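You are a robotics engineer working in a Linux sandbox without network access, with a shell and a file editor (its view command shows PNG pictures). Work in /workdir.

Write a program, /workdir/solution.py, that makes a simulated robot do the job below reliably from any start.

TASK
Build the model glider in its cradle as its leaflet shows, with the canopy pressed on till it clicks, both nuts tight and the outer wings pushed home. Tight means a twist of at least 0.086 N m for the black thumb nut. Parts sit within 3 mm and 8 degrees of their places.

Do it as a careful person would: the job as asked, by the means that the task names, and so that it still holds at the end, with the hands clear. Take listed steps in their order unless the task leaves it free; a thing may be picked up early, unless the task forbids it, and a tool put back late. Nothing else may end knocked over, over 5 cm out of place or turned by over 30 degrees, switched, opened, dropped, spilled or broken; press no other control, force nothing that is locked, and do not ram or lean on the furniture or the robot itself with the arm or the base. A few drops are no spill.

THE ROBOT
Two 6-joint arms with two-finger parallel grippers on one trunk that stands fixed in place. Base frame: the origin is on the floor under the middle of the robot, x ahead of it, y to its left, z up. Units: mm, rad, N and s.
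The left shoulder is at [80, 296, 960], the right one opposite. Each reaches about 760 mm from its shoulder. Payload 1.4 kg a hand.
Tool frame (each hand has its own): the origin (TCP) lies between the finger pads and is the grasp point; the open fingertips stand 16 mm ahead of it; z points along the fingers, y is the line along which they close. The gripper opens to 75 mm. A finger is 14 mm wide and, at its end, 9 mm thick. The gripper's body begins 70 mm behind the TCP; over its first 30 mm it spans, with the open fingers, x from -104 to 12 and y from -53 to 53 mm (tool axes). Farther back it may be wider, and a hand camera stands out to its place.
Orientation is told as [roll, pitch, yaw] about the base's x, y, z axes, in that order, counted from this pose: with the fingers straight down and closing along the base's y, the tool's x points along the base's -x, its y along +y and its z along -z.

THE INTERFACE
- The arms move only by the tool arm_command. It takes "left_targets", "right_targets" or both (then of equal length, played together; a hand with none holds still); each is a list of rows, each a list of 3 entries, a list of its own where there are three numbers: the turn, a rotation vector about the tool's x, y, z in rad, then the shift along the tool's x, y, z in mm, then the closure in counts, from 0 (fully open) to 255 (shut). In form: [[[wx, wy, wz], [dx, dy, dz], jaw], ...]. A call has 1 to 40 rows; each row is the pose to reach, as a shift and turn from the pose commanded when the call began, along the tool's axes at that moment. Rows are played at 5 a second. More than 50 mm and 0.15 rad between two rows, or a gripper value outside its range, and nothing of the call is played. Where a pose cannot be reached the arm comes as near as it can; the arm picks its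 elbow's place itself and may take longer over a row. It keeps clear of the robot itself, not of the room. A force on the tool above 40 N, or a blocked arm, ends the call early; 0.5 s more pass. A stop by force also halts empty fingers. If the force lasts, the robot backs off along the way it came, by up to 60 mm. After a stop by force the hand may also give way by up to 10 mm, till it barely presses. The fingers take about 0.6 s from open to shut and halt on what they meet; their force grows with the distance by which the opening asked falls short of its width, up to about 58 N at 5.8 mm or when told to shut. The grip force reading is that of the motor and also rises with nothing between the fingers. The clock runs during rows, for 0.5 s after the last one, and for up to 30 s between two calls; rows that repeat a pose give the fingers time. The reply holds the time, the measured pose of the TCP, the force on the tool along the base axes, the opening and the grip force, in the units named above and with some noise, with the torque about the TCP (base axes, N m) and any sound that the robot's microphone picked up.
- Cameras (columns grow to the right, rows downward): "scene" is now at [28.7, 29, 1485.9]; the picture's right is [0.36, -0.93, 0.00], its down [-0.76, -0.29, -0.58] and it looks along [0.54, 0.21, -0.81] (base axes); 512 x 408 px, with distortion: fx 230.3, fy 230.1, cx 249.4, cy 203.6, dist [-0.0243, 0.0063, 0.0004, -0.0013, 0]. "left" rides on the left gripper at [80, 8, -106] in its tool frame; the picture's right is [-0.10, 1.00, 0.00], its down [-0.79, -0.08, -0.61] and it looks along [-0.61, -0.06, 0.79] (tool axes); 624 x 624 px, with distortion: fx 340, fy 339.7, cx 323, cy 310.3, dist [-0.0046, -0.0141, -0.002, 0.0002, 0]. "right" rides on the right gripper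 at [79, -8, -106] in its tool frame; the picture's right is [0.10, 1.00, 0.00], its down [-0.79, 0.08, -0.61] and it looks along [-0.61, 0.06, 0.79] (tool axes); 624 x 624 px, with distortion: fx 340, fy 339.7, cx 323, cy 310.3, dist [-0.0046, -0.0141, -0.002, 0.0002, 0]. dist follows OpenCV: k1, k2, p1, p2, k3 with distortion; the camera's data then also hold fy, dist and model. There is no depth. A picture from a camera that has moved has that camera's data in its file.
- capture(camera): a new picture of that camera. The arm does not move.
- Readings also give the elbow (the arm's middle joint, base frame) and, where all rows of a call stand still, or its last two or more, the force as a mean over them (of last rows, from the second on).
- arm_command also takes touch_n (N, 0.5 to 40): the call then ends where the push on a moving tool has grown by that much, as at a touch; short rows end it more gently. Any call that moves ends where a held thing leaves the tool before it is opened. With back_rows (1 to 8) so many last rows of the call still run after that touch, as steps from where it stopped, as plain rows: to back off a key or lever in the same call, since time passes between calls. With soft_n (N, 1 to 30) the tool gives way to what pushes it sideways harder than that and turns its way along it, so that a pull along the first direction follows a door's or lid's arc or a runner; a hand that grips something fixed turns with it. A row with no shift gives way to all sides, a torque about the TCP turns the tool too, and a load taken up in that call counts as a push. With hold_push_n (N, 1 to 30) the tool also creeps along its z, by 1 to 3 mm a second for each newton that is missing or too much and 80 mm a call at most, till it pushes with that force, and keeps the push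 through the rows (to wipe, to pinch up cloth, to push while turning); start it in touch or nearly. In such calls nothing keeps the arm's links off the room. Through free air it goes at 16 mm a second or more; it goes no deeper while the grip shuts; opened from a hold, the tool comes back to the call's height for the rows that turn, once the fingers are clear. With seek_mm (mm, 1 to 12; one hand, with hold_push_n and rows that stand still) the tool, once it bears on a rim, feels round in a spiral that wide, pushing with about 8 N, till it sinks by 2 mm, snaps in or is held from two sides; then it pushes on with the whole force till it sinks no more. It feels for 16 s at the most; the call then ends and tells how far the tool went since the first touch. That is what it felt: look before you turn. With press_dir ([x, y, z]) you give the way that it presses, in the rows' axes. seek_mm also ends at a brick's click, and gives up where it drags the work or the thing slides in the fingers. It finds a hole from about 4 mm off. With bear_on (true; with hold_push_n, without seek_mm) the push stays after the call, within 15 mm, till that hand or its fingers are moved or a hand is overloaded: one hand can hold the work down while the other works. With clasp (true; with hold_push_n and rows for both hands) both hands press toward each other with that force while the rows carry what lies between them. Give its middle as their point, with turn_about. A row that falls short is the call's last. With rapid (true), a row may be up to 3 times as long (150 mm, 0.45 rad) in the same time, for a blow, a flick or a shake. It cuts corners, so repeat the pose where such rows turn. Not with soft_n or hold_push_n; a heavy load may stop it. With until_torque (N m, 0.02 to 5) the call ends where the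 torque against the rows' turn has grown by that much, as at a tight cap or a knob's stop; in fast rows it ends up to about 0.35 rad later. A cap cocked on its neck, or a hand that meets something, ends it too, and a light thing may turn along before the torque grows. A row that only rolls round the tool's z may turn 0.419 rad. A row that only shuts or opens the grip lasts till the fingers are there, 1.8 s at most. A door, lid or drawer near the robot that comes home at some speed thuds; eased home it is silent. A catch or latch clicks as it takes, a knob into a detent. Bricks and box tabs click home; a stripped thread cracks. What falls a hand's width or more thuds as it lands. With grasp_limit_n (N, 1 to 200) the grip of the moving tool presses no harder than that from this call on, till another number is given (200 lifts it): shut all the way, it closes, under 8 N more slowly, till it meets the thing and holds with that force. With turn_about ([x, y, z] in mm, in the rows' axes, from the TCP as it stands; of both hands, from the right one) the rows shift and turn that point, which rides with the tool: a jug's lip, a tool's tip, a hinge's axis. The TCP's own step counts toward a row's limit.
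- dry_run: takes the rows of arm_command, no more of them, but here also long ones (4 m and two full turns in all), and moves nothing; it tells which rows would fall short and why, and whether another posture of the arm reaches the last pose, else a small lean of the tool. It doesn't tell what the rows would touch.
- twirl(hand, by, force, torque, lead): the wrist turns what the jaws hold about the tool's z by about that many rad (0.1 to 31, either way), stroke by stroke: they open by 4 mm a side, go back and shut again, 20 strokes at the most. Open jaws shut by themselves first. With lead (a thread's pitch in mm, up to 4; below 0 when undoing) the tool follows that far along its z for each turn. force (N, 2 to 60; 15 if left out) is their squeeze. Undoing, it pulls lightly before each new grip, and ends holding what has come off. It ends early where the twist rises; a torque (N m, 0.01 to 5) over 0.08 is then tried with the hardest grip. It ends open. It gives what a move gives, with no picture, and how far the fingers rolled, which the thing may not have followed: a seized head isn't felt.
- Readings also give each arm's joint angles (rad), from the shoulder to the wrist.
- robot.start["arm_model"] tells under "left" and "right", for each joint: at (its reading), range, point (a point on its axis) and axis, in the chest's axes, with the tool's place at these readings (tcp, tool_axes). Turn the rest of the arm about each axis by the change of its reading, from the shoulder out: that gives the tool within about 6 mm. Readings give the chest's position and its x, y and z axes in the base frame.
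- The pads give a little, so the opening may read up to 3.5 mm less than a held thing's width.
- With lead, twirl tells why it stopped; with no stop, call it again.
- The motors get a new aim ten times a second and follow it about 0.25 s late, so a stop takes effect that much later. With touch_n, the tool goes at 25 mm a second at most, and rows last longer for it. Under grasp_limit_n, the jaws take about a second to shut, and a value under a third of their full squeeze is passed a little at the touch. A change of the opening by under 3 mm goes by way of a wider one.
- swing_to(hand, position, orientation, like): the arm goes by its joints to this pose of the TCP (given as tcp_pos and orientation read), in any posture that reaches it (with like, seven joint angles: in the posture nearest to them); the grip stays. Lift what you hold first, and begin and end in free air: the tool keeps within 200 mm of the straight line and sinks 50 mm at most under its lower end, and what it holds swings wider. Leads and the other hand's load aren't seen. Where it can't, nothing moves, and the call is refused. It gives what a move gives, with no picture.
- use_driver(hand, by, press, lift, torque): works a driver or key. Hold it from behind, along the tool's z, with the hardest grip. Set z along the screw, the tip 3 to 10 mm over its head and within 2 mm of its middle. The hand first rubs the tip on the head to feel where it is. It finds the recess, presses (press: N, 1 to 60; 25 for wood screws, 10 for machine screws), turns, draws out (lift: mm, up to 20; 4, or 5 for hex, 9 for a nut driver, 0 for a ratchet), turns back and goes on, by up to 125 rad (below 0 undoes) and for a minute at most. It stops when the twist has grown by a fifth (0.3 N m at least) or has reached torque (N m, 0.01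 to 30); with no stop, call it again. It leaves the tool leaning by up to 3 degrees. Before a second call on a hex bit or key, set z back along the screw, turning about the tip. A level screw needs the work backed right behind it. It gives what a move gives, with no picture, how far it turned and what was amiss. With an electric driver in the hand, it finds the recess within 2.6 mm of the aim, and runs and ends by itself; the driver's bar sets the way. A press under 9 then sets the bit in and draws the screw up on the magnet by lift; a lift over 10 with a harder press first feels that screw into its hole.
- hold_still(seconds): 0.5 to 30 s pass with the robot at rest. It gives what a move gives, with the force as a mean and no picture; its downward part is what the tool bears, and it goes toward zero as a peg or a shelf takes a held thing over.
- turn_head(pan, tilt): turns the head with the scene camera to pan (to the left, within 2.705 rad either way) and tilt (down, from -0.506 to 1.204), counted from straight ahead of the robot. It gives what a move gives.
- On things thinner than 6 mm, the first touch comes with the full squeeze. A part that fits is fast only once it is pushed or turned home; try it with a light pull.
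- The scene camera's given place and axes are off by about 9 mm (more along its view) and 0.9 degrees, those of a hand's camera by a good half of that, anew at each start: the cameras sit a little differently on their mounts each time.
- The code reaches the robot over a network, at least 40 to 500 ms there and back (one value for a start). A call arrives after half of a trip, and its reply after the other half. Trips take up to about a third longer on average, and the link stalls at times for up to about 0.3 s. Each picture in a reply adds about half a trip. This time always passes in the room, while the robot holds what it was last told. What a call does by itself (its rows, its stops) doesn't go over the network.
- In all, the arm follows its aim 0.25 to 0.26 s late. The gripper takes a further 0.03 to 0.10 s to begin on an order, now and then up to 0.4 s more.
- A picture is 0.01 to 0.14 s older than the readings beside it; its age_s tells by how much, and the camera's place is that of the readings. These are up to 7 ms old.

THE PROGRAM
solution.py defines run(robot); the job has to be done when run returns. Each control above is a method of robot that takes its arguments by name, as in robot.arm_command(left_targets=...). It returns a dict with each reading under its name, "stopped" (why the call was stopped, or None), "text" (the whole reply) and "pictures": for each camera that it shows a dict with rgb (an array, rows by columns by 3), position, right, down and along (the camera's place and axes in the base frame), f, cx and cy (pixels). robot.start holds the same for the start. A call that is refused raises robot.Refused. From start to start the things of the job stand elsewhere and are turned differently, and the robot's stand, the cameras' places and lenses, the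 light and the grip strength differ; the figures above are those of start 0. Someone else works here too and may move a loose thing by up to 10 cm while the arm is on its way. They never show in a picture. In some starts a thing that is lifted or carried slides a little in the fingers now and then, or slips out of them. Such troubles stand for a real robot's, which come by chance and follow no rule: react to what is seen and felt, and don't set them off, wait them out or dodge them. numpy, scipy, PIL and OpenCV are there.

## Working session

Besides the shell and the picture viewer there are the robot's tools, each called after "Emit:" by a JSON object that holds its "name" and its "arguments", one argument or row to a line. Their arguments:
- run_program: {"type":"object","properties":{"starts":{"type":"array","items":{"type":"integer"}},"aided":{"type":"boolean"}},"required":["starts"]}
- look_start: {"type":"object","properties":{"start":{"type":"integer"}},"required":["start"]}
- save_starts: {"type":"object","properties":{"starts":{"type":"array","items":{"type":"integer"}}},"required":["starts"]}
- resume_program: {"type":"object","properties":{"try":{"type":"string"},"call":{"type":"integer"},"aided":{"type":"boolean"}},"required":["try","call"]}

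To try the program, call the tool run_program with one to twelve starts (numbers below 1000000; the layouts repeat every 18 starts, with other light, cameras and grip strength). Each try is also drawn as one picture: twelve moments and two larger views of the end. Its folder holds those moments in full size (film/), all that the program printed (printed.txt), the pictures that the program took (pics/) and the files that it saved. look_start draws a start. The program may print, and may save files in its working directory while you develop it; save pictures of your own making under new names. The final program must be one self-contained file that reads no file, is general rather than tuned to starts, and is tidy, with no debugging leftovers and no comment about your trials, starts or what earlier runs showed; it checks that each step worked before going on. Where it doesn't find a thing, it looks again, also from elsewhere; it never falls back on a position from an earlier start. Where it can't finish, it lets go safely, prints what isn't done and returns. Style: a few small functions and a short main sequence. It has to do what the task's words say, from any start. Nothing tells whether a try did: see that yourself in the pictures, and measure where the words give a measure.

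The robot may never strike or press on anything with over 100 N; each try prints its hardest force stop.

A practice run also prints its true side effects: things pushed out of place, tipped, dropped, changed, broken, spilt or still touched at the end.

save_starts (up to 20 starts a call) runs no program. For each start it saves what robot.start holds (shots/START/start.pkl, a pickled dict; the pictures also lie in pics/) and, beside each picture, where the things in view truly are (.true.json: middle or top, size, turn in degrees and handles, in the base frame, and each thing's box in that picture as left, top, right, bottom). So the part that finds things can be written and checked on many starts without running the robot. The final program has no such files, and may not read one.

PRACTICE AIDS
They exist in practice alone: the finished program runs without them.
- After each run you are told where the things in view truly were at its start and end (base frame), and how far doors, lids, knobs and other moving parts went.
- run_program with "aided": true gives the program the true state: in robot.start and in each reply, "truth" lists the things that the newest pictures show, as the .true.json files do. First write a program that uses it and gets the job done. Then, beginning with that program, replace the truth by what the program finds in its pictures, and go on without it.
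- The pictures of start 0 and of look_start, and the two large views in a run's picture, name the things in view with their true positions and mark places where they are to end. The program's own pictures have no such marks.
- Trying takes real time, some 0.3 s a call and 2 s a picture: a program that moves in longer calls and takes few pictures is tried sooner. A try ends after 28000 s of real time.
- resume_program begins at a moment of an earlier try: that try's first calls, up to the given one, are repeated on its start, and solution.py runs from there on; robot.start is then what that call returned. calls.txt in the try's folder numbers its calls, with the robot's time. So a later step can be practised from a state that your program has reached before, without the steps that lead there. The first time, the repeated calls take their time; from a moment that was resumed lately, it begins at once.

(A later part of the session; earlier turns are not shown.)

```bash
cd /workdir; cat src/60_skills.py
```

```text
# ---------------------------------------------------------------- checking by sight

def refit(bench, thing, picture, sigma, least, pivot=None):
    """Fits the thing to the picture, if that bears out at least this share of its outline. Returns the share, or else 0."""
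    before = thing.pose
    support = fit([picture], thing, sigma, bench.things, pivot) * getattr(thing, 'dullness', 1)
    show(bench, thing, [picture], before, support)  #dev
    if support < least:
        thing.put(before, thing.parent)
    return support * (support >= least)


def fit_loose(bench, part, picture, shift, turn):
    """Notes just where a loose part lies, with its holder, if the picture shows it about where it was."""
    part.place, slant = part.lying, 0.3 if part.rest is part.upright else 2
    holders = [part.holder] if part.on_holder else []
    for holder in holders:
        holder.put(holder.pose, part)
    pivot = pose(part.middle, rz(heading(part.pose @ inv(part.rest))))
    found = refit(bench, part, picture, spread((shift, shift, 1.5), (slant, slant, turn)), 0.45, pivot)
    for holder in holders:
        holder.put(part.lying @ holder.place, None)
    return found


def check_loose(bench, arm, part, shift, turn):
    """Notes just where a loose part lies, as this arm sees it. False if the arm had to go elsewhere to see it."""
    here = arm.joints
    for elsewhere in bench.look_around(arm, part.middle, bench.obstacles(part), 2):
        if fit_loose(bench, part, arm.picture, *((4, 4) if elsewhere else (shift, turn))):
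            if elsewhere:
                bench.travel(arm, here)
            return not elsewhere
        if bench.spot(arm.picture, part, SURE):
            raise Trouble(f'the {part.name} lies elsewhere')
    part.forget()
    raise Trouble(f'the {part.name} is not where it was')


def chain(body):
    """The body and all that it sits on, from the bottom up."""
    return chain(body.parent) + [body] if body else []


def check_body(bench, body, picture, near):
    """Notes just where the body stands, and what it sits on, as this arm sees them around a point. False if it does not show."""
    base, *parts = chain(body)
    for thing in (base, *parts):
        thing.place = thing.anchor
    seen = refit(bench, base, picture, spread(1.8, 0.3), 0.3, pose(near))
    if seen < 0.55:
        seen = refit(bench, base, picture, spread((5, 5, 3), (0.3, 0.3, 0.8)), max(seen + 0.15, 0.45), pose(near)) or seen
    for part in parts:
        roll = 2.5 if part is not body and body.name == 'wing centre' else 0.6
        seen = refit(bench, part, picture, spread((0.5, 0.5, 0.3), (roll, 0.15, 50 / part.shape.radius)), 0.35, part.pose)
    return seen > 0


def check_heading(bench, plate, picture):
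    """Notes how far a plate is turned within the play of its stud and pin."""
    for _ in range(2):
        check_body(bench, plate.body, picture, plate.middle)
        refit(bench, plate, picture, spread(0.5, (0.3, 0.3, 1.5)), 0.45)
        plate.place = plate.anchor = plate.seat @ pose(turn=rz(heading(plate.place)))
    say('HEADING', plate.name, '%.1f' % np.degrees(heading(plate.place)), loud=True)  #dev


def check_held(bench, arm, picture, steady=False):
    """Notes just how the part sits in the fingers, where it may have slid or swung. False if the picture should show it there and does not."""
    part, closing = arm.load, arm.pose[:3, 1]
    level = unit(np.cross(closing, UP))
    pivot = pose(apply(arm.pose, (0, 0, 10)), np.c_[level, closing, np.cross(level, closing)])
    part.place, start = part.anchor, arm.pose @ part.anchor
    support, likely = refit(bench, part, picture, spread((1.1, 0.5, 1.1), (1.2, 1.5, 1)), 0.33, pivot), part.place
    swings = (0, 0.25, -0.25, 0.5, -0.5, 0.8, -0.8) if part.shape.radius > 40 else (0,)
    for sink, swing in product((0, 10, 20), swings) if not support else [(0, 0)] * (support < 0.7 and not steady):
        part.put(pivot @ pose(turn=ry(swing)) @ inv(pivot) @ raised(start, -sink), arm)
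        better = refit(bench, part, picture, spread((2 + part.shape.radius / 30, 0.7, 4), (part.roll, 8, 2)), max(support + 0.18, 0.55), pivot)
        if better:
            support, likely, part.anchor = better, part.place, part.place
    part.place = likely
    hidden = picture.shows(apply(part.pose, part.shape.skin), bench.obstacles(part)).mean() < 0.15
    picture.cover([part])
    return support > 0 or hidden


def check_seat(bench, part):
    """Looks, if need be from several sides, whether the part sits at its seat. If not, notes where it is."""
    arm, before = bench.nearest_arm(part.middle), part.place
    seat = min(raised(part.seat, -THREAD * ('nut' in part.name)) @ part.turns, key=lambda seat: separation(seat, before))
    for _ in bench.look_around(arm, part.middle, [], 3):
        part.place = seat
        check_body(bench, part.body, arm.picture, part.middle)
        seen = refit(bench, part, arm.picture, spread(0.6 + 2.5 * abs(part.way), 1.5), 0.45)
        offset = to_step(inv(seat) @ part.place)
        say('SEATED?', part.name, '%.2f' % seen, fmt(offset * (1, 1, 1, 57, 57, 57)), loud=True)  #dev
        if seen and norm(offset[:3]) < 2.2 and norm(offset[3:]) < 0.07:
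            part.place = part.anchor = seat @ pose(turn=rz(offset[5]))
            return
    part.place = before
    if not refit(bench, part, arm.picture, spread(5, 6), 0.55):
        part.forget()
    elif not (part.hole is not None and norm((part.place @ part.hole - seat @ part.hole)[:2, 3]) < 3):
        part.put(part.pose, None)
        part.rest = part.pose
    raise Trouble(f'the {part.name} is not at its seat')


# ---------------------------------------------------------------- taking and placing

DOWNWARD = np.array([0.0, 0, -1])


def lift(arm):
    """Raises the hand straight up, or, at the end of its reach, from the shoulder."""
    start = arm.pose
    try:
        for height in (8, 30):
            arm.line_to(raised(start, height), 6)
            note('lift', arm, raised(start, height))  #dev
    except OutOfReach:
        arm.follow([arm.joints - (0, 0.06, 0, 0, 0, 0)])


def draw_out(arm):
    """Lifts the held part. If it sticks in its socket, it is first eased and drawn out of that."""
    if arm.load.engaged:
        arm.play([arm.joints])
        if not arm.load.way[2]:
            arm.line_to(pose(arm.load.entry[2]) @ arm.pose, 6)
    lift(arm)


def straddle(bench, part, arm, grip):
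    """Brings the open fingers, by sight, round the part where it lies."""
    bench.travel(arm, arm.solve(raised(part.lying @ grip.tool, 50)))
    in_view = check_loose(bench, arm, part, 4, 4)
    if hindrance(arm, part, grip, part.lying, LIFT, bench.obstacles(part)) == np.inf:
        raise Trouble(f'there is no room to take the {part.name} that way')
    part.grips = [other._replace(cost=other.cost + 0.8 * (separation(other.tool, grip.tool) < 12)) for other in part.grips]
    arm.open_to(grip.width + ROOM + 4)
    arm.poise(raised(part.pose @ grip.tool, 18), DOWNWARD, 1.5, 2)
    if in_view and not check_loose(bench, arm, part, 1.5, 1.5):
        arm.poise(raised(part.pose @ grip.tool, 18), DOWNWARD, 1.5, 2)
    arm.open_to(grip.width + ROOM)
    arm.poise(part.pose @ grip.tool, DOWNWARD, 0.7, 4)


def grasp(bench, part, arm, grip):
    """Shuts the fingers on the part where it lies."""
    straddle(bench, part, arm, grip)
    arm.open_to(grip.width - part.squeeze)
    note('shut %.1f' % grip.width, arm, part.pose @ grip.tool)  #dev
    if not (arm.holds and -5 < arm.width - grip.width < 2):
        part.forget()
        raise Trouble(f'the fingers missed the {part.name}')
    if not part.engaged:
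        part.origin = Site(part.lying, part.rest)
    off_centre = apply(inv(arm.pose), (part.pose @ grip.tool)[:3, 3])[1]
    part.put(pose(-off_centre * arm.pose[:3, 1]) @ part.pose, arm)
    arm.load, part.anchor, part.grasped = part, part.place, part.place


def take(bench, part, arm, grip):
    grasp(bench, part, arm, grip)
    draw_out(arm)
    if not check_held(bench, arm, arm.look()):
        raise Trouble(f'the {part.name} does not sit in the fingers as it should')


def outlook(bench, arm, tool, body, near):
    """The joints, for the tool somewhere above that pose, from which the camera sees the most of the body around a point."""
    points = np.vstack([apply(thing.pose, thing.shape.points[thing.shape.colour != '']) for thing in chain(body)])
    weights, picture, views = np.exp(-0.5 * (norm(points - near, axis=1) / 40) ** 2), copy(arm.picture), []
    for shift in product((0, -35, 35, -70, 70), (0, -35, 35, -70, 70), (25, 55, 85)):
        picture.camera = pose(shift) @ tool @ arm.mount
        views.append((norm(shift) / 300 - np.average(picture.shows(points), weights=weights), shift))
    for _, shift in sorted(views):
        joints = arm.solve(pose(shift) @ tool)
        if leeway(joints) > 0.04 and bench.clearance(arm, joints) > 10:
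            say('outlook', shift, '%.2f' % _)  #dev
            return joints
    return arm.solve(raised(tool, 25))


def bring(bench, arm, socket):
    """Brings the held part, by sight, to just before its socket."""
    part, near = arm.load, socket.pose[:3, 3]
    bench.travel(arm, outlook(bench, arm, socket.tool(arm, socket.depth + 12), socket.body, near))
    if not check_held(bench, arm, arm.look()) or part.slid and not can_bring(bench, arm, socket.pose, LIFT):
        raise Trouble(f'the {part.name} has slid in the fingers')
    if not check_body(bench, socket.body, arm.picture, near):
        raise Trouble(f'the {socket.body.name} does not show in its place')
    above = [arm.solve(socket.tool(arm, socket.depth + 12, (0, 0, height))) for height in (25, 15, 5)]
    bench.travel(arm, max(above, key=lambda joints: min(leeway(joints), 0.03)))
    arm.line_to(socket.tool(arm, socket.depth + 12))


def unload(arm, body):
    """Leaves the held part to the body, or to the table, and takes the strain off the arm."""
    arm.load.put(arm.load.pose, body)
    arm.load = None
    arm.play([arm.joints])


def let_go(arm, body):
    if arm.load:
        unload(arm, body)
    arm.open_to(arm.width + 3 + ROOM)
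    note('open', arm)  #dev
    lift(arm)
    arm.open_to(75)


def balance(bench, arm):
    """Opens the fingers by steps, so that the tall part settles between them, until it stands without leaning on one."""
    part, width = arm.load, arm.width
    held_at, site = apply(inv(part.place), (0, 0, 11)), part.lying
    unload(arm, None)
    for _ in range(5):
        arm.open_to(width + 4.5)
        arm.open_to(width + 12)
        part.place = site
        refit(bench, part, arm.look(), spread(1.5, (4, 1, 3)), 0.4, site)
        aside = apply(inv(arm.pose) @ part.pose, held_at)[1]
        say('BALANCE %.1f' % aside, loud=True)  #dev
        if abs(aside) < 4:
            return
        arm.line_to(arm.pose @ pose((0, -1.5 * np.sign(aside), 0)))


def watch(bench, arm, socket, footing, steady):
    """Looks at the held part and at its socket, whose base stands about at this footing.
    Returns how far the part has yet to go in, how it is off to the side, and whether it is as good as in line."""
    base = chain(socket.body)[0]
    base.place = footing
    seen = check_held(bench, arm, arm.look(), steady)
    refit(bench, base, arm.picture, spread(0.9, 0.05), 0.5, socket.pose)
    offset = (arm.load.pose - socket.pose)[:3, 3]
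    left, aside = -offset @ socket.inward, offset - socket.inward * (offset @ socket.inward)
    turned = norm(to_step(inv(socket.pose) @ arm.load.pose)[3:])
    return left, aside, seen and left > -7 and turned < 0.3 and norm(aside) < 8 and not (steady and abs(aside[2]) > 4.5)


def insert(bench, arm, socket):
    """Feeds the held part into its socket and pushes it home. Where it sticks, it is stirred in ever wider rings,
    the widest along the camera's line of sight, about the place where it last sank. False if it does not go in."""
    sideways = unit(np.cross(socket.inward, socket.pose[:3, 3] - arm.picture.eye))
    axes, footing = np.array([0.85 * sideways, 1.2 * np.cross(sideways, socket.inward)]), chain(socket.body)[0].place
    centre = socket.tool(arm, socket.depth + 7)
    arm.stir(centre, axes)
    trim, least, stalls, target, drift, home, inside = pose((centre - arm.pose)[:3, 3]), np.inf, 0, 0, 0, False, False
    note('trim', arm, centre)  #dev
    while stalls < 8:
        left, aside, in_line = watch(bench, arm, socket, footing, inside)
        if left < min(least - 2, socket.depth + (1.5 if stalls else -1.5)):
            target = aside
        least, stalls = (left, 0) if left < least - 1.2 else (least, stalls + 1)
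        say('PECK', arm.load.name, fmt(aside), 'st', stalls, 'left %.1f' % left, '' if in_line else 'ASTRAY', loud=True)  #dev
        if not in_line:
            break
        home = left < (min(2.5 + 0.5 * stalls, 4.5, socket.depth / 2) if socket.push else 0.4 * socket.depth)
        inside = home or left < socket.depth - 4
        if home and (stalls > 1 or not socket.push or arm.clicked):
            break
        drift = np.clip(drift * (stalls > 0) + 0.7 * (target - aside) * (left < socket.depth + 1.5), -5, 5)
        push = np.interp(stalls, (0, 1), (4.5, socket.push)) if home else 4.5 if inside else 3.5 + 0.2 * stalls
        centre = socket.tool(arm, left - push, aside if inside else target + drift)
        arm.stir(trim @ centre, axes * (1.2 + 0.55 * stalls * (not home)))
        note('stir', arm, centre)  #dev
    if not home:
        draw_out(arm)
    return home


def put_in(bench, arm, socket):
    """Puts the held part into the socket."""
    for _ in range(3):
        bring(bench, arm, socket)
        if insert(bench, arm, socket):
            return
    raise Trouble(f'the {arm.load.name} does not go in')


def stand_in_slot(bench, arm, site):
    """Puts the held fin into that slot of its holder."""
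    fin = arm.load
    slot = min((pose(), pose(SPARE_SLOT)), key=lambda slot: separation(fin.holder.pose @ slot, site.pose))
    fin.holder.anchor = fin.holder.place
    put_in(bench, arm, Socket(fin.holder, slot, fin.depth, DOWNWARD, 0))
    let_go(arm, None)
    fin.place = fin.holder.pose @ slot
    fin.holder.place = fin.lying @ inv(slot)


def lower(bench, arm, site):
    """Lowers the held part until it touches down at the site. If it has swung too far for that, the touch turns it back."""
    part = arm.load
    as_held = not part.slid or can_bring(bench, arm, site.pose, LIFT)
    tool = site.pose @ inv(part.place if as_held else part.grasped)
    droop = np.subtract(*(apply(where, part.shape.corners)[:, 2].min() for where in (site.pose, tool @ part.place)))
    bench.travel(arm, arm.solve(raised(tool, 35 + max(droop, 0))))
    check_held(bench, arm, arm.look())
    part.place = part.place if as_held else part.grasped
    with suppress(Blocked):
        arm.poise(raised(site.pose @ inv(part.place), 3), DOWNWARD, 0.8)
        arm.line_to(raised(site.pose @ inv(part.place), -1))


def set_down(bench, arm, site):
    """Sets the held part down, on the table or on its holder."""
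    part = arm.load
    part.rest = site.rest
    if part.name == 'fin' and part.on_holder:
        stand_in_slot(bench, arm, site)
    else:
        lower(bench, arm, site)
        if part.name == 'pod':
            balance(bench, arm)
        let_go(arm, None)
    check_loose(bench, arm, part, 2, 2)


def nudge(bench, part, arm, grip, goal):
    """Slides a holder a little way, by the part that stands in it."""
    shift, in_holder = (goal - part.pose)[:3, 3] * (1, 1, 0), inv(part.lying) @ part.holder.pose
    grasp(bench, part, arm, grip)
    for tool in [pose(share * shift) @ arm.pose for share in np.linspace(0, 1, 5)[1:]]:
        arm.line_to(tool)
    let_go(arm, None)
    part.holder.place = part.lying @ in_holder
    check_loose(bench, arm, part, 2, 3)


def poke(bench, plate, poses):
    """Pushes the tailplane through these poses, with the shut fingers on its leading edge."""
    arm, tools = plan_poke(bench, plate, poses)
    bench.travel(arm, arm.solve(raised(tools[0], 50)))
    arm.open_to(0)
    arm.poise(tools[0], DOWNWARD, 1.5, 2)
    arm.glide(tools[1:])
    note('poked', arm, tools[-1])  #dev
    arm.line_to(pose(-8 * poses[-1][:3, 0]) @ tools[-1])
    lift(arm)
    arm.open_to(75)
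    return arm


def wrench(bench, plate, plan):
    """Turns the tailplane on its rails, with one finger at its leading edge and one at its trailing edge."""
    _, arm, grip, end = plan
    say('WRENCH', arm.name, '%.1f' % _, fmt(to_step(grip.tool @ pose(turn=DOWN)) * (1, 1, 1, 57, 57, 57), 0), fmt(to_step(inv(plate.pose) @ end), 2), loud=True)  #dev
    straddle(bench, plate, arm, grip)
    start, step = plate.pose, to_step(inv(plate.pose) @ end)
    tools = [pose(turn=rz(angle)) @ grip.tool for angle in np.sign(step[5]) * np.arange(0, 1, 0.04)]
    slack = sum(gaps(hand_at(arm, start @ tool, 75), [plate], 1)[1] > 0 for tool in tools[:15])
    arm.glide([*(start @ tool for tool in tools[1:slack]), *(start @ from_step(share * step) @ tools[slack] for share in np.linspace(0, 1, 20))])
    note('wrenched %d' % slack, arm, end @ tools[slack])  #dev
    arm.glide([end @ tool for tool in tools[slack::-1]])
    lift(arm)


def turn_on_rails(bench, plate, goal):
    """Turns the tailplane, where it lies too far off to be grasped, until it is at the goal."""
    plate.origin, way = Site(plate.lying, plate.rest), np.sign(heading(inv(plate.lying) @ goal))
    for _ in range(5):
        if way * heading(inv(plate.lying) @ goal) < 0.1:
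            return
        plan = plan_wrench(bench, plate, goal)
        if plan:
            wrench(bench, plate, plan)
            arm, plate.place = plan.arm, plan.goal
        else:
            rail = pose((0, 20 * way, 0))
            poses = [plate.lying @ rail @ pose(turn=rz(way * angle)) @ inv(rail) for angle in np.linspace(0, 0.25, 15)]
            arm, plate.place = poke(bench, plate, poses), poses[-1]
        check_loose(bench, arm, plate, 5, 8)
        say('WRENCHED', fmt(to_step(inv(goal) @ plate.pose), 2), loud=True)  #dev


def check_askew(bench, plate):
    """Notes how the tailplane hangs on its stud, where it leans on the pin until it drops home."""
    arm, middle = bench.nearest_arm(plate.goal[:3, 3]), plate.goal[:3, 3]
    leans = [TAIL_HOLE @ pose((0, 0, 4), rz(angle) @ ry(-0.1) @ rx(-0.2 * np.tanh(angle / 0.4))) @ inv(TAIL_HOLE) for angle in np.arange(-1.4, 1.5, 0.2)]
    for _ in bench.look_around(arm, middle, [], 3):
        plate.forget()
        check_body(bench, plate.body, arm.picture, middle)
        finds = []
        for lean in (pose(), *leans):
            plate.put(plate.goal @ lean, plate.body)
            finds.append((fit([arm.picture], plate, spread((1, 1, 2), (5, 4, 7)), bench.things, plate.pose @ TAIL_HOLE), plate.place))
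        plate.place = max(finds, key=lambda find: find[0])[1]
        if refit(bench, plate, arm.picture, spread(1, 2), 0.55):
            say('TWIST', '%.2f' % max(find[0] for find in finds), fmt(to_step(inv(plate.seat) @ plate.place) * (1, 1, 1, 57, 57, 57), 0), loud=True)  #dev
            return
    plate.forget()
    raise Trouble(f'the {plate.name} is not on its stud')


def press(bench, plate, start, end):
    """Twists the tailplane between these angles, with the fingertips on top of it, so that it drops onto the pin."""
    _, arm, grip, _ = plan_press(bench, plate, start, end)
    say('PRESS', arm.name, fmt(to_step(grip.tool @ pose(turn=DOWN)) * (1, 1, 1, 57, 57, 57), 0), loud=True)  #dev
    bench.travel(arm, arm.solve(raised(plate.goal @ swivel(start) @ grip.tool, 45)))
    check_body(bench, plate.body, arm.look(), plate.middle)
    arm.open_to(grip.width + ROOM)
    arm.poise(raised(plate.goal @ swivel(start) @ grip.tool, PIN + 4), DOWNWARD, 1.5, 2)
    for angle in np.linspace(start, end, 5):
        arm.stir(raised(plate.goal @ swivel(angle) @ grip.tool, -1.5), np.eye(3)[:2] * 2.2, 2 * DOWNWARD)
        note('twist %.2f' % angle, arm)  #dev
    arm.play([arm.joints])
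    lift(arm)
    arm.open_to(75)


def twist_home(bench, plate):
    """Brings the tailplane round its stud and down over its pin."""
    for _ in range(6):
        check_askew(bench, plate)
        if separation(plate.place, plate.seat, 30) < 2.8:
            return
        start = heading(plate.place)
        end = np.copysign(0.12, -start)
        if abs(start) > 0.22:
            poke(bench, plate, [plate.goal @ swivel(angle) for angle in np.linspace(start, end, 38)])
        else:
            press(bench, plate, start, end)


def swing(arm, arc, end):
    """Turns the open hand round a nut, to that pose of the arc."""
    start, step = np.argmin([separation(tool, arm.pose) for tool in arc]), max(1, len(arc) // 8)
    arm.glide([*(raised(arc[k], 4.5) for k in range(start, end, step if end > start else -step)), raised(arc[end], 1.5), arc[end]], 110)
    for _ in range(2):
        if separation(arm.pose, arc[end], 30) > 2:
            arm.line_to(arc[end])
    if separation(arm.pose, arc[end], 30) > 6:
        raise Trouble(f'the {arm.name} hand has caught on something')


def reach_for(bench, nut, arm, stroke):
    """Brings the open fingers round the nut on its stud. Returns how far it has yet to go down."""
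    easiest = stroke[leeway(arm.solve_roughly(raised(nut.goal @ stroke, 40))).argmax()]
    bench.travel(arm, arm.solve(raised(nut.goal @ easiest, 35)))
    check_body(bench, nut.body, arm.look(), nut.goal[:3, 3])
    if not refit(bench, nut, arm.picture, spread((0.7, 0.7, 4), 1), 0.35):
        nut.forget()
        raise Trouble(f'the {nut.name} is not on its stud')
    arm.open_to(28)
    arm.poise(raised(nut.goal @ easiest, 2 - THREAD), DOWNWARD, 1, 2)
    return np.clip(nut.place[2, 3] - nut.seat[2, 3] + THREAD, 0, THREAD)


def turn_nut(nut, arm, arc, sink=0, **options):
    """Takes the nut at the arc's start and turns it toward the arc's end. Returns the turns, and False if a twist ended them."""
    swing(arm, arc, 0)
    arm.open_to(0)
    note('shut', arm, arc[0])  #dev
    if not 14 < arm.width < 19:
        raise Trouble(f'the fingers missed the {nut.name}')
    before = arm.pose
    ran_on = arm.glide(raised(arc[[*range(1, len(arc)), -1]], -sink), **options)
    turns = heading(before @ inv(arm.pose)) / (2 * np.pi)
    note('turned %.2f %d' % (turns, not ran_on), arm, arc[-1])  #dev
    arm.open_to(27)
    return turns, ran_on


def leave_nut(arm, arc):
    swing(arm, raised(arc, 1.5), leeway(arm.solve_roughly(raised(arc, 40))).argmax())
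    let_go(arm, None)


def tighten(bench, nut):
    """Turns the nut down its stud, stroke by stroke, until it has thrice withstood a good twist."""
    arm, stroke = plan_strokes(bench, nut)
    slack, total, stops = reach_for(bench, nut, arm, stroke), 0, 0
    say('stroke', arm.name, len(stroke), fmt(to_step(stroke[0])), 'slack %.1f' % slack, loud=True)  #dev
    while stops < 3:
        if total > slack + 4.5:
            raise Trouble(f'the {nut.name} does not come tight')
        arc = raised(nut.goal @ stroke, 0.5 * max(slack - total, 0) - THREAD)
        options = dict(stride=17, until_torque=0.25) if stops else dict(sink=2 * (slack - total > 3), until_torque=0.15)
        turns, ran_on = turn_nut(nut, arm, arc, **options)
        total, stops = total + turns, 0 if ran_on else 1 if turns > 0.1 else stops + 1
    say('turned %.2f' % total, loud=True)  #dev
    leave_nut(arm, arc)
    nut.place = raised(nut.seat, -THREAD)
    check_heading(bench, bench.parts[nut.clamps], arm.look())


def ease(bench, nut):
    """Undoes the nut by about half a turn."""
    arm, stroke = plan_strokes(bench, nut)
    reach_for(bench, nut, arm, stroke)
    arc = raised(nut.goal @ stroke[::-1], -THREAD)
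    for _ in range(1 + 20 // len(arc)):
        turn_nut(nut, arm, arc, stride=17)
    leave_nut(arm, arc)


def set_straight(bench, plate):
    """Turns the wing centre square, while it is loose on its stud and pin, by pushing on its leading edge with the open fingers."""
    _, arm, grip, _ = plan_squaring(bench, plate)
    bench.travel(arm, arm.solve(raised(plate.goal @ grip.tool, 45)))
    check_body(bench, plate.body, arm.look(), plate.middle)
    arm.open_to(grip.width + ROOM)
    tool = grip.tool
    for _ in range(4):
        arm.poise(plate.goal @ tool, DOWNWARD, 1.5, 2)
        arm.stir(plate.goal @ pose((10, 0, 0)) @ tool, 1.2 * np.eye(3)[1:])
        note('squared', arm, plate.goal @ pose((7, 0, 0)) @ tool)  #dev
        arm.line_to(plate.goal @ tool)
        check_heading(bench, plate, arm.look())
        if abs(heading(plate.place)) < 0.008:
            break
        tool = pose(turn=rz(-0.6 * heading(plate.place))) @ tool
    lift(arm)
    arm.open_to(75)
```

```bash
cd /workdir; cat src/70_main.py; cat dev/x0.py; cat dev/ed.py
```

```text
# ---------------------------------------------------------------- the job

def shift_to_reach(bench, part, in_the_way=False):
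    """Moves the part elsewhere, if it is in the way or cannot go to its seat well from where it lies. False if it stays."""
    plan = plan_stopover(bench, part, in_the_way)
    if plan: say('STOPOVER', part.name, plan.arm and plan.arm.name, '%.1f' % plan.cost, fmt(to_step(inv(part.pose) @ plan.goal if not plan.arm else plan.goal), 1), loud=True)  #dev
    if plan and not plan.arm:
        with suppress(OutOfReach):
            turn_on_rails(bench, part, plan.goal)
    elif plan and part.name == 'fin' and separation(plan.goal, part.pose) < 60:
        nudge(bench, part, plan.arm, plan.grip, plan.goal)
    elif plan:
        take(bench, part, plan.arm, plan.grip)
        set_down(bench, plan.arm, Site(plan.goal, pose((0, 0, TABLE)) if part.holder and part.name != 'fin' else part.upright))
    return plan is not None


def find_way(bench, part):
    """A plan that takes the part to its seat. If need be, the part or a neighbour of it is moved first."""
    def plan_way():
        return best_plan(bench.arms, part, part.lying, part.goal @ part.seatings, part.entry, bench.obstacles(part))

    plan = plan_way()
    if (not plan or plan.cost > AWKWARD) and shift_to_reach(bench, part):
        plan = plan_way()
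    if plan:
        return plan
    neighbours = [other for other in bench.parts.values() if other is not part and other.parent is None and other.place is not None and not other.holder]
    for other in sorted(neighbours, key=lambda other: min(norm(other.middle - where[:3, 3]) for where in (part.pose, part.goal)))[:2]:
        if hinders(bench, other, part) and shift_to_reach(bench, other, in_the_way=True):
            break
    else:
        part.forget()
    raise Trouble(f'neither arm can bring the {part.name} to its seat')


def put_on(bench, part):
    """Takes the part and puts it on the glider."""
    plan = find_way(bench, part)
    arm, seating = plan.arm, inv(part.goal) @ plan.goal
    say('PLAN', part.name, plan.arm.name, '%.1f' % plan.cost, fmt(to_step(plan.grip.tool @ pose(turn=DOWN)) * (1, 1, 1, 57, 57, 57), 0), 'askew %.2f' % heading(seating) if seating[2, 3] > 1 else '', loud=True)  #dev
    take(bench, part, arm, plan.grip)
    arm.clicked = False
    put_in(bench, arm, Socket(part.body, part.seat @ seating, part.depth - seating[2, 3], part.way, part.push * (seating[2, 3] < 1)))
    if part.name == 'canopy' and not arm.clicked:
        part.push += 4
        raise Trouble('the canopy has not clicked')
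    let_go(arm, part.body)
    part.place = part.seat @ seating


def fasten(bench, nut):
    """Tightens the nut. If that clamps the wing centre askew, eases the nut, sets the centre straight and tightens anew."""
    plate = bench.parts[nut.clamps]
    tighten(bench, nut)
    for _ in range(2):
        if plate.name == 'wing centre' and abs(heading(plate.place)) > 0.014:
            ease(bench, nut)
            with suppress(OutOfReach):
                set_straight(bench, plate)
            tighten(bench, nut)


def assemble(bench, part):
    """Mounts the part, and checks that it sits."""
    if part.parent is None:
        put_on(bench, part)
    if 'nut' in part.name:
        fasten(bench, part)
    if part.name == 'tailplane':
        twist_home(bench, part)
    check_seat(bench, part)


def free_hands(bench):
    """Puts back what a hand still holds, and takes the hands off the work."""
    for arm in bench.arms:
        if not arm.holds:
            arm.lose_load()
        if arm.load:
            draw_out(arm)
            set_down(bench, arm, arm.load.origin)
        elif arm.jaw:
            let_go(arm, None)


def find_again(bench, part):
    """Looks for a lost part: at its seat, if it has been in hand, and then all over the table."""
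    if part.grasped is not None:
        part.put(part.goal, part.body)
        with suppress(Trouble):
            check_seat(bench, part)
    if part.place is None:
        bench.survey([part])


def persist(step, bench, part, tries):
    """Does a step. After a trouble, frees the hands, looks for the part if need be, and tries anew."""
    for _ in range(tries):
        try:
            free_hands(bench)
            if part.place is None:
                find_again(bench, part)
            return step(bench, part)
        except Trouble as trouble:
            say('TROUBLE', part.name, trouble, loud=True)  #dev
            last = trouble
            if 'could not be found' in str(trouble):
                break
    raise last


def get_ready(bench):
    """Finds the cradle and the parts, and moves those parts that would be hard to get at later."""
    bench.find_cradle()
    for arm in bench.arms:
        arm.renew_aim()
    for arm in bench.arms:
        bench.calibrate(arm)
    bench.survey(list(bench.parts.values()))
    bench.stand_place = bench.parts['fin'].holder.pose
    snapshot(bench, 'surveyed')  #dev
    for name in ('battery', 'weight', 'canopy', 'wing nut', 'tail nut', 'pod', 'fin', 'tailplane'):
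        with suppress(Trouble):
            persist(shift_to_reach, bench, bench.parts[name], 3)


def withdraw(bench):
    """Parks the arms. A part that will not go back to where it was is laid on the table."""
    for _ in range(4):
        with suppress(Trouble):
            free_hands(bench)
            for arm in bench.arms:
                bench.travel_alone(arm, bench.parking(arm))
            return
        for part in (arm.load for arm in bench.arms if arm.load):
            for spot in free_spots(bench, part)[:1]:
                part.origin = Site(*2 * [pose(spot) @ part.standing(part.pose[:3, :3])])


def run(robot):
    bench = Bench(robot)
    to_do = list(bench.parts.values())
    try:
        get_ready(bench)
        while to_do:
            persist(assemble, bench, to_do[0], 10)
            snapshot(bench, to_do[0].name)  #dev
            to_do.pop(0)
    except Trouble as trouble:
        print(f'Stopped, as {trouble}. Not done:', ', '.join(part.name for part in to_do))
        say('STOPPED', trouble, loud=True)  #dev
    withdraw(bench)
experiment = None
def sub(f,a,b,n=1):
    f='/workdir/'+f;t=open(f).read(); assert a in t,(f,a); open(f,'w').write(t.replace(a,b,n))
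def fn(f,name,new):
    """replace a top-level function, or a method if the new text is indented"""
    import re
    f='/workdir/'+f;t=open(f).read();ind='    ' if new.startswith('    ') else ''
    m=re.search(r'^%sdef %s\(.*?(?=\n+%s\S|\n+\S|\Z)'%(ind,name,ind),t,re.S|re.M);assert m,name
    open(f,'w').write(t[:m.start()]+new.rstrip('\n')+t[m.end():]+('' if t[m.end():] else '\n'))
```

```bash
cd /workdir; cat src/10_geometry.py | sed -n 60,152p; cat /tmp/t5.py; cat /tmp/t8.py
```

```text
        self.solids, self.marks = solids, marks
        self.corners = np.vstack([item[1] for item in (*solids, *marks)])
        self.low, self.high = self.corners.min(0), self.corners.max(0)
        self.middle = (self.low + self.high) / 2
        self.radius = norm(self.corners - self.middle, axis=1).max()
        hulls = [ConvexHull(corners) for _, corners in solids]
        planes = [np.unique(hull.equations.round(4), axis=0) for hull in hulls]
        self.planes, self.first = np.vstack(planes), np.cumsum([0] + [len(p) for p in planes[:-1]])
        self.sample_edges(hulls)
        self.sample_faces(hulls)
        self.probes = np.vstack([self.corners, self.points[::max(2, len(self.points) // 350)], self.skin[:200]])

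    def sample_edges(self, hulls):
        edges, base = [], 0
        for (colour, corners), hull in zip(self.solids, hulls):
            for i, k in np.argwhere(hull.neighbors > np.arange(len(hull.neighbors))[:, None]):
                one, other = hull.equations[[i, hull.neighbors[i, k]], :3]
                if one @ other < 0.9999:
                    edges.append((*(base + np.delete(hull.simplices[i], k)), one, other, one + other, one @ other < 0.6, colour))
            base += len(corners)
        for colour, corners, normal in self.marks:
            for k, corner in enumerate(corners):
                inward = corners.mean(0) - corner
                edges.append((base + k, base + (k + 1) % len(corners), normal, normal, inward, True, colour))
            base += len(corners)
        start, end, *traits = map(np.array, zip(*edges))
        length = norm(self.corners[end] - self.corners[start], axis=1)
        count = np.maximum(1, np.round(length / np.clip(self.radius / 30, 0.7, 2))).astype(int)
        self.start, self.end, self.length = (np.repeat(v, count) for v in (start, end, length / count))
        self.normal1, self.normal2, self.outward, self.sharp, self.colour = (np.repeat(v, count, axis=0) for v in traits)
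        self.share = np.concatenate([(np.arange(n) + 0.5) / n for n in count])[:, None]
        self.points = self.corners[self.start] * (1 - self.share) + self.corners[self.end] * self.share
        self.along = unit(self.corners[self.end] - self.corners[self.start])

    def sample_faces(self, hulls, count=500):
        random = np.random.default_rng(0)
        faces = np.vstack([hull.points[hull.simplices] for hull in hulls])
        area = norm(np.cross(faces[:, 1] - faces[:, 0], faces[:, 2] - faces[:, 0]), axis=1)
        chosen = random.choice(len(faces), count, p=area / area.sum())
        self.skin = np.einsum('nk,nkd->nd', random.dirichlet((1, 1, 1), count), faces[chosen])
        self.skin_normal = np.vstack([hull.equations[:, :3] for hull in hulls])[chosen]
        self.skin_colour = np.repeat([colour for colour, _ in self.solids], [len(h.simplices) for h in hulls])[chosen]

    def distance(self, points):
        """A lower bound of each point's distance from the solids, negative inside."""
        return np.maximum.reduceat(points @ self.planes[:, :3].T + self.planes[:, 3], self.first, axis=1).min(1)

    def gap(self, points, most):
        """How near the points come to the solids, if nearer than the most."""
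        near = points[((points > self.low - most) & (points < self.high + most)).all(1)]
        return min(self.distance(near).min(), most) if len(near) else most

    def hides(self, points, eye, grow):
        """Which points the solids, grown by so much, hide from the eye."""
        ray = eye - points
        nearest = np.clip(((self.middle - points) * ray).sum(1) / (ray * ray).sum(1), 0, 1)
        near = norm(points + nearest[:, None] * ray - self.middle, axis=1) < self.radius + 3
        room = grow - points[near] @ self.planes[:, :3].T - self.planes[:, 3]
        rate = ray[near] @ self.planes[:, :3].T + 1e-9
        enter = np.maximum.reduceat(np.where(rate < 0, room / rate, 0), self.first, axis=1)
        leave = np.minimum.reduceat(np.where(rate > 0, room / rate, 1), self.first, axis=1)
        near[near] = (np.maximum(enter, 0) < leave).any(1)
        return near

    def outline(self, eye):
        """The edge samples that show from the eye, and which of them lie on the silhouette."""
        one, other = (((eye - self.points) * normal).sum(1) for normal in (self.normal1, self.normal2))
        shown = np.flatnonzero(np.where(self.sharp, np.maximum(one, other) > 0, one * other < 0) & (self.colour != ''))
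        shown = shown[~self.hides(self.points[shown], eye, -0.15)]
        return shown, (one * other < 0)[shown]


class Thing:
    """A rigid body. Its place is given in its parent's frame, or in the base frame if it has none.
    Its anchor is the place that each new look at it starts from."""
    berth = 0  # how much farther than from other things the hands keep from it

    def __init__(self, name, shape, place=None, parent=None):
        self.name, self.shape, self.place, self.parent, self.anchor = name, shape, place, parent, place

    @property
    def pose(self):
        return self.parent.pose @ self.place if self.parent else self.place

    @property
    def middle(self):
        return apply(self.pose, self.shape.middle)

    def put(self, where, parent):
        self.parent, self.place = parent, from_step(to_step(inv(parent.pose) @ where if parent else where))

    def rides_on(self, other):
        return self is other or (self.parent is not None and self.parent.rides_on(other))
import sys; sys.path.insert(0,'/workdir/dev')
import p1,logs,numpy as np,time
L=p1.L;B=p1.bench(0)
for run in sys.argv[1:]:
    run=run.replace('_','_start');T=logs.truths(run);out=[];seen=set()
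    for f in logs.fits(run):
        if f['name']!='fuselage' or f['call'] in seen: continue
        logs.scene(L,f,B);F=B.parts['fuselage']
        if F.parent is None or not B.parts['battery'].parent: continue
        seen.add(f['call']);t=T[f['call']].get('white fuselage');tilt=t['tilt'] if t else -1
        if f['q']>0.72 and tilt<2: continue
        P=logs.picture(L,f);F.place=F.seat;q0=L.fit([P],F,L.spread((.5,.5,.3),(.6,.15,.3)),B.things,F.pose)
        F.place=F.seat;q=L.fit([P],F,L.spread((3,1.5,2),(4,3.5,.7)),B.things,F.pose@L.pose((-30,0,0)))
        o=L.to_step(L.inv(F.seat)@F.place)
        out.append('%d t%d %.2f>%.2f z%.1f r%.1f p%.1f'%(f['call'],tilt,q0,q,o[2],o[3]*57,o[4]*57))
    print(run,len(seen),' | '.join(out[:9]))
import sys,re; sys.path.insert(0,'/workdir/dev')
import p1,logs,numpy as np,time
L=p1.L;B=p1.bench(0)
for run in sys.argv[1:]:
    run=run.replace('_','_start');T=logs.truths(run);N=open('/workdir/runs/'+run+'/notes.txt').read();out=[]
    pk={int(m[1]):(m[2],float(m[4]),m[5]) for m in re.finditer(r'(\d+) PECK (red wing|green wing) \[(.*?)\] st \d left (\S+) (\w*)',N)}
    for f in logs.fits(run):
        if f['name']!='cradle' or f['at'] not in pk: continue
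        name,left,ast=pk[f['at']]
        if left>21: out.append('/') if out[-1:]!=['/'] else 0;continue
        logs.scene(L,f,B);F=B.parts['fuselage'];W=B.parts[name];W.put(f['scene'][name],None);C=B.parts['wing centre']
        P=logs.picture(L,f);z0=(L.inv(C.pose@W.seat)@W.pose)[2,3]
        q=L.fit([P],F,L.spread((.4,.4,.4),(2.5,.15,.5)),B.things,F.pose);o=L.to_step(L.inv(C.pose@W.seat)@W.pose)
        out.append('%.0f:%.0f>%.1f%s'%(left,z0,o[2],'(L%.0f)A'%abs(o[1]) if ast else ''))
    print(run[9:],' '.join(out))
```

```bash
cd /workdir; cat dev/tro.sh dev/sum.sh; cat dev/build.py; grep -n "def fit" -A32 src/30_vision.py
```

```text
#!/bin/bash
# troubles and stopovers, runs of equal lines folded
for r in "$@"; do echo "=== $r"; grep -h "TROUBLE\|STOPOVER\|STOPPED\|FORCED\|HEADING w\|SURVEY\|WRENCHED\|DIVERGED\|  >>" /workdir/runs/${r/_/_start}/notes.txt | grep -v "torque grew\|heard: snap\|heard: click" | sed 's/ !!//; s/TROUBLE/T/; s/STOPOVER/SO/; s/wing centre/centre/g; s/neither arm can bring the .* to its seat/NOPLAN/; s/something is in the way of the/BLOCKED/' | awk '{k=$0; sub(/^[0-9]+ /,"",k); if(k!=p) printf "%s | ", substr($0,1,90); p=k} END{print ""}'; done
#!/bin/bash
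# summary of a run's notes
for d in "$@"; do echo "=== $d"; grep -E '!!|heard' runs/${d/_/_start}/notes.txt | grep -v STATE | sed 's/ !!//; s/   >> arm_command None |//' | python3 -c "
import sys,re
out=[];pk=None
for l in sys.stdin:
    l=l.strip()[:130]
    m=re.match(r'(\d+) PECK .*left (\S+)',l)
    if m:
        if pk is None: out.append(m[1]+' pecks'); pk=1
        out[-1]+=' '+m[2]; continue
    pk=None
    m=re.match(r'(\d+) SEATED\? .*? (\d\.\d\d) \[(.*)\]',l)
    if m:
        v=list(map(float,m[3].split())); l='%s seat q%s '%(m[1],m[2])+('[%s]'%m[3] if max(map(abs,v))>1.0 else '')
    out.append(l)
print(' | '.join(out))
"; done
"""build.py final | build.py EXPERIMENT.py [state.pkl]"""
import sys,re,base64,pickle; sys.path.insert(0,'/workdir/dev')
import lib
t=lib.clean(lib.text())
if sys.argv[1]=='final':
    t=''.join(l for l in t.splitlines(True) if not l.rstrip().endswith('#dev'))
else:
    st=open(sys.argv[2],'rb').read() if len(sys.argv)>2 else None
    if len(sys.argv)>3: d=pickle.loads(st);d['call']=int(sys.argv[3]);st=pickle.dumps(d)
    t+='\n\n'+open('/workdir/dev/harness.py').read()+'\nSTATE=%r\n'%(st and base64.b64encode(st))+open(sys.argv[1]).read()
    if st: print('resume at call',pickle.loads(st)['call'])
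compile(t,'s','exec');open('/workdir/solution.py','w').write(t)
146:def fit(pictures, thing, sigma, scene, pivot=None):
147-    """Moves the thing, with all that rides on it, until its edges lie on those in the pictures. Sigma tells how far off
148-    it may be, along and about the pivot's axes. Returns the share of its outline that the pictures bear out."""
149-    things = [other for other in scene if other.rides_on(thing)]
150-    pivot = pose(thing.middle, thing.pose[:3, :3]) if pivot is None else pivot
151-    grip, step = inv(pivot) @ thing.pose, np.zeros(7)
152-    prior = np.diag(np.r_[sigma, 0.25] ** -2.0)
153-    for stage, reach in enumerate((2, 0, 4, 3, 2.5, 2.5)):
154-        reach = reach or np.clip(np.ceil(2.5 * np.percentile(norm(shift[:, :6] * sigma, axis=1), 95)), 5, 40)
155-        rows = gather(pictures, things, scene, pivot @ from_step(step), reach)
156-        if not rows or rows[1].sum() < 25:
157-            return 0.0
158-        shift, weight, gradient, likely = rows
159-        if stage == 1:
160-            step[:6] = coarse_step(shift, weight, likely, sigma, reach)
161-        elif stage > 1:
162-            offset, sure = nearest_edges(gradient, likely, reach)
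163-            offset, change = offset - shift[:, 6] * step[6], np.zeros(7)
164-            for _ in range(4):
165-                miss = offset - shift @ change
166-                trust = weight * sure / (1 + (miss / (reach / 4)) ** 2) ** 2 / (1 + weight.sum() / 1200)
167-                change = np.linalg.solve(shift.T * trust @ shift + prior, shift.T @ (trust * offset) - prior @ step)
168-            step += change
169-        thing.put(pivot @ from_step(step) @ grip, thing.parent)
170-    return float(np.average(np.minimum(sure / 0.5, 1) * np.exp(-0.5 * (miss / 0.9) ** 2), weights=weight))
171-
172-
173-def colour_scores(picture, shape, poses):
174-    """For each pose, how well the faces' colours show within the outline and not just outside of it."""
175-    skin = np.flatnonzero((shape.skin_colour != '') & (shape.distance(shape.skin) > -0.2))[:110]
176-    edge = np.random.default_rng(0).choice(np.flatnonzero((shape.normal1 != shape.normal2).any(1) & (shape.colour != '')), 260)
177-    turns, shifts = poses[:, :3, :3], poses[:, None, :3, 3]
178-    view = unit(np.einsum('nji,nj->ni', turns, picture.eye - poses[:, :3, 3]) - shape.middle)
```

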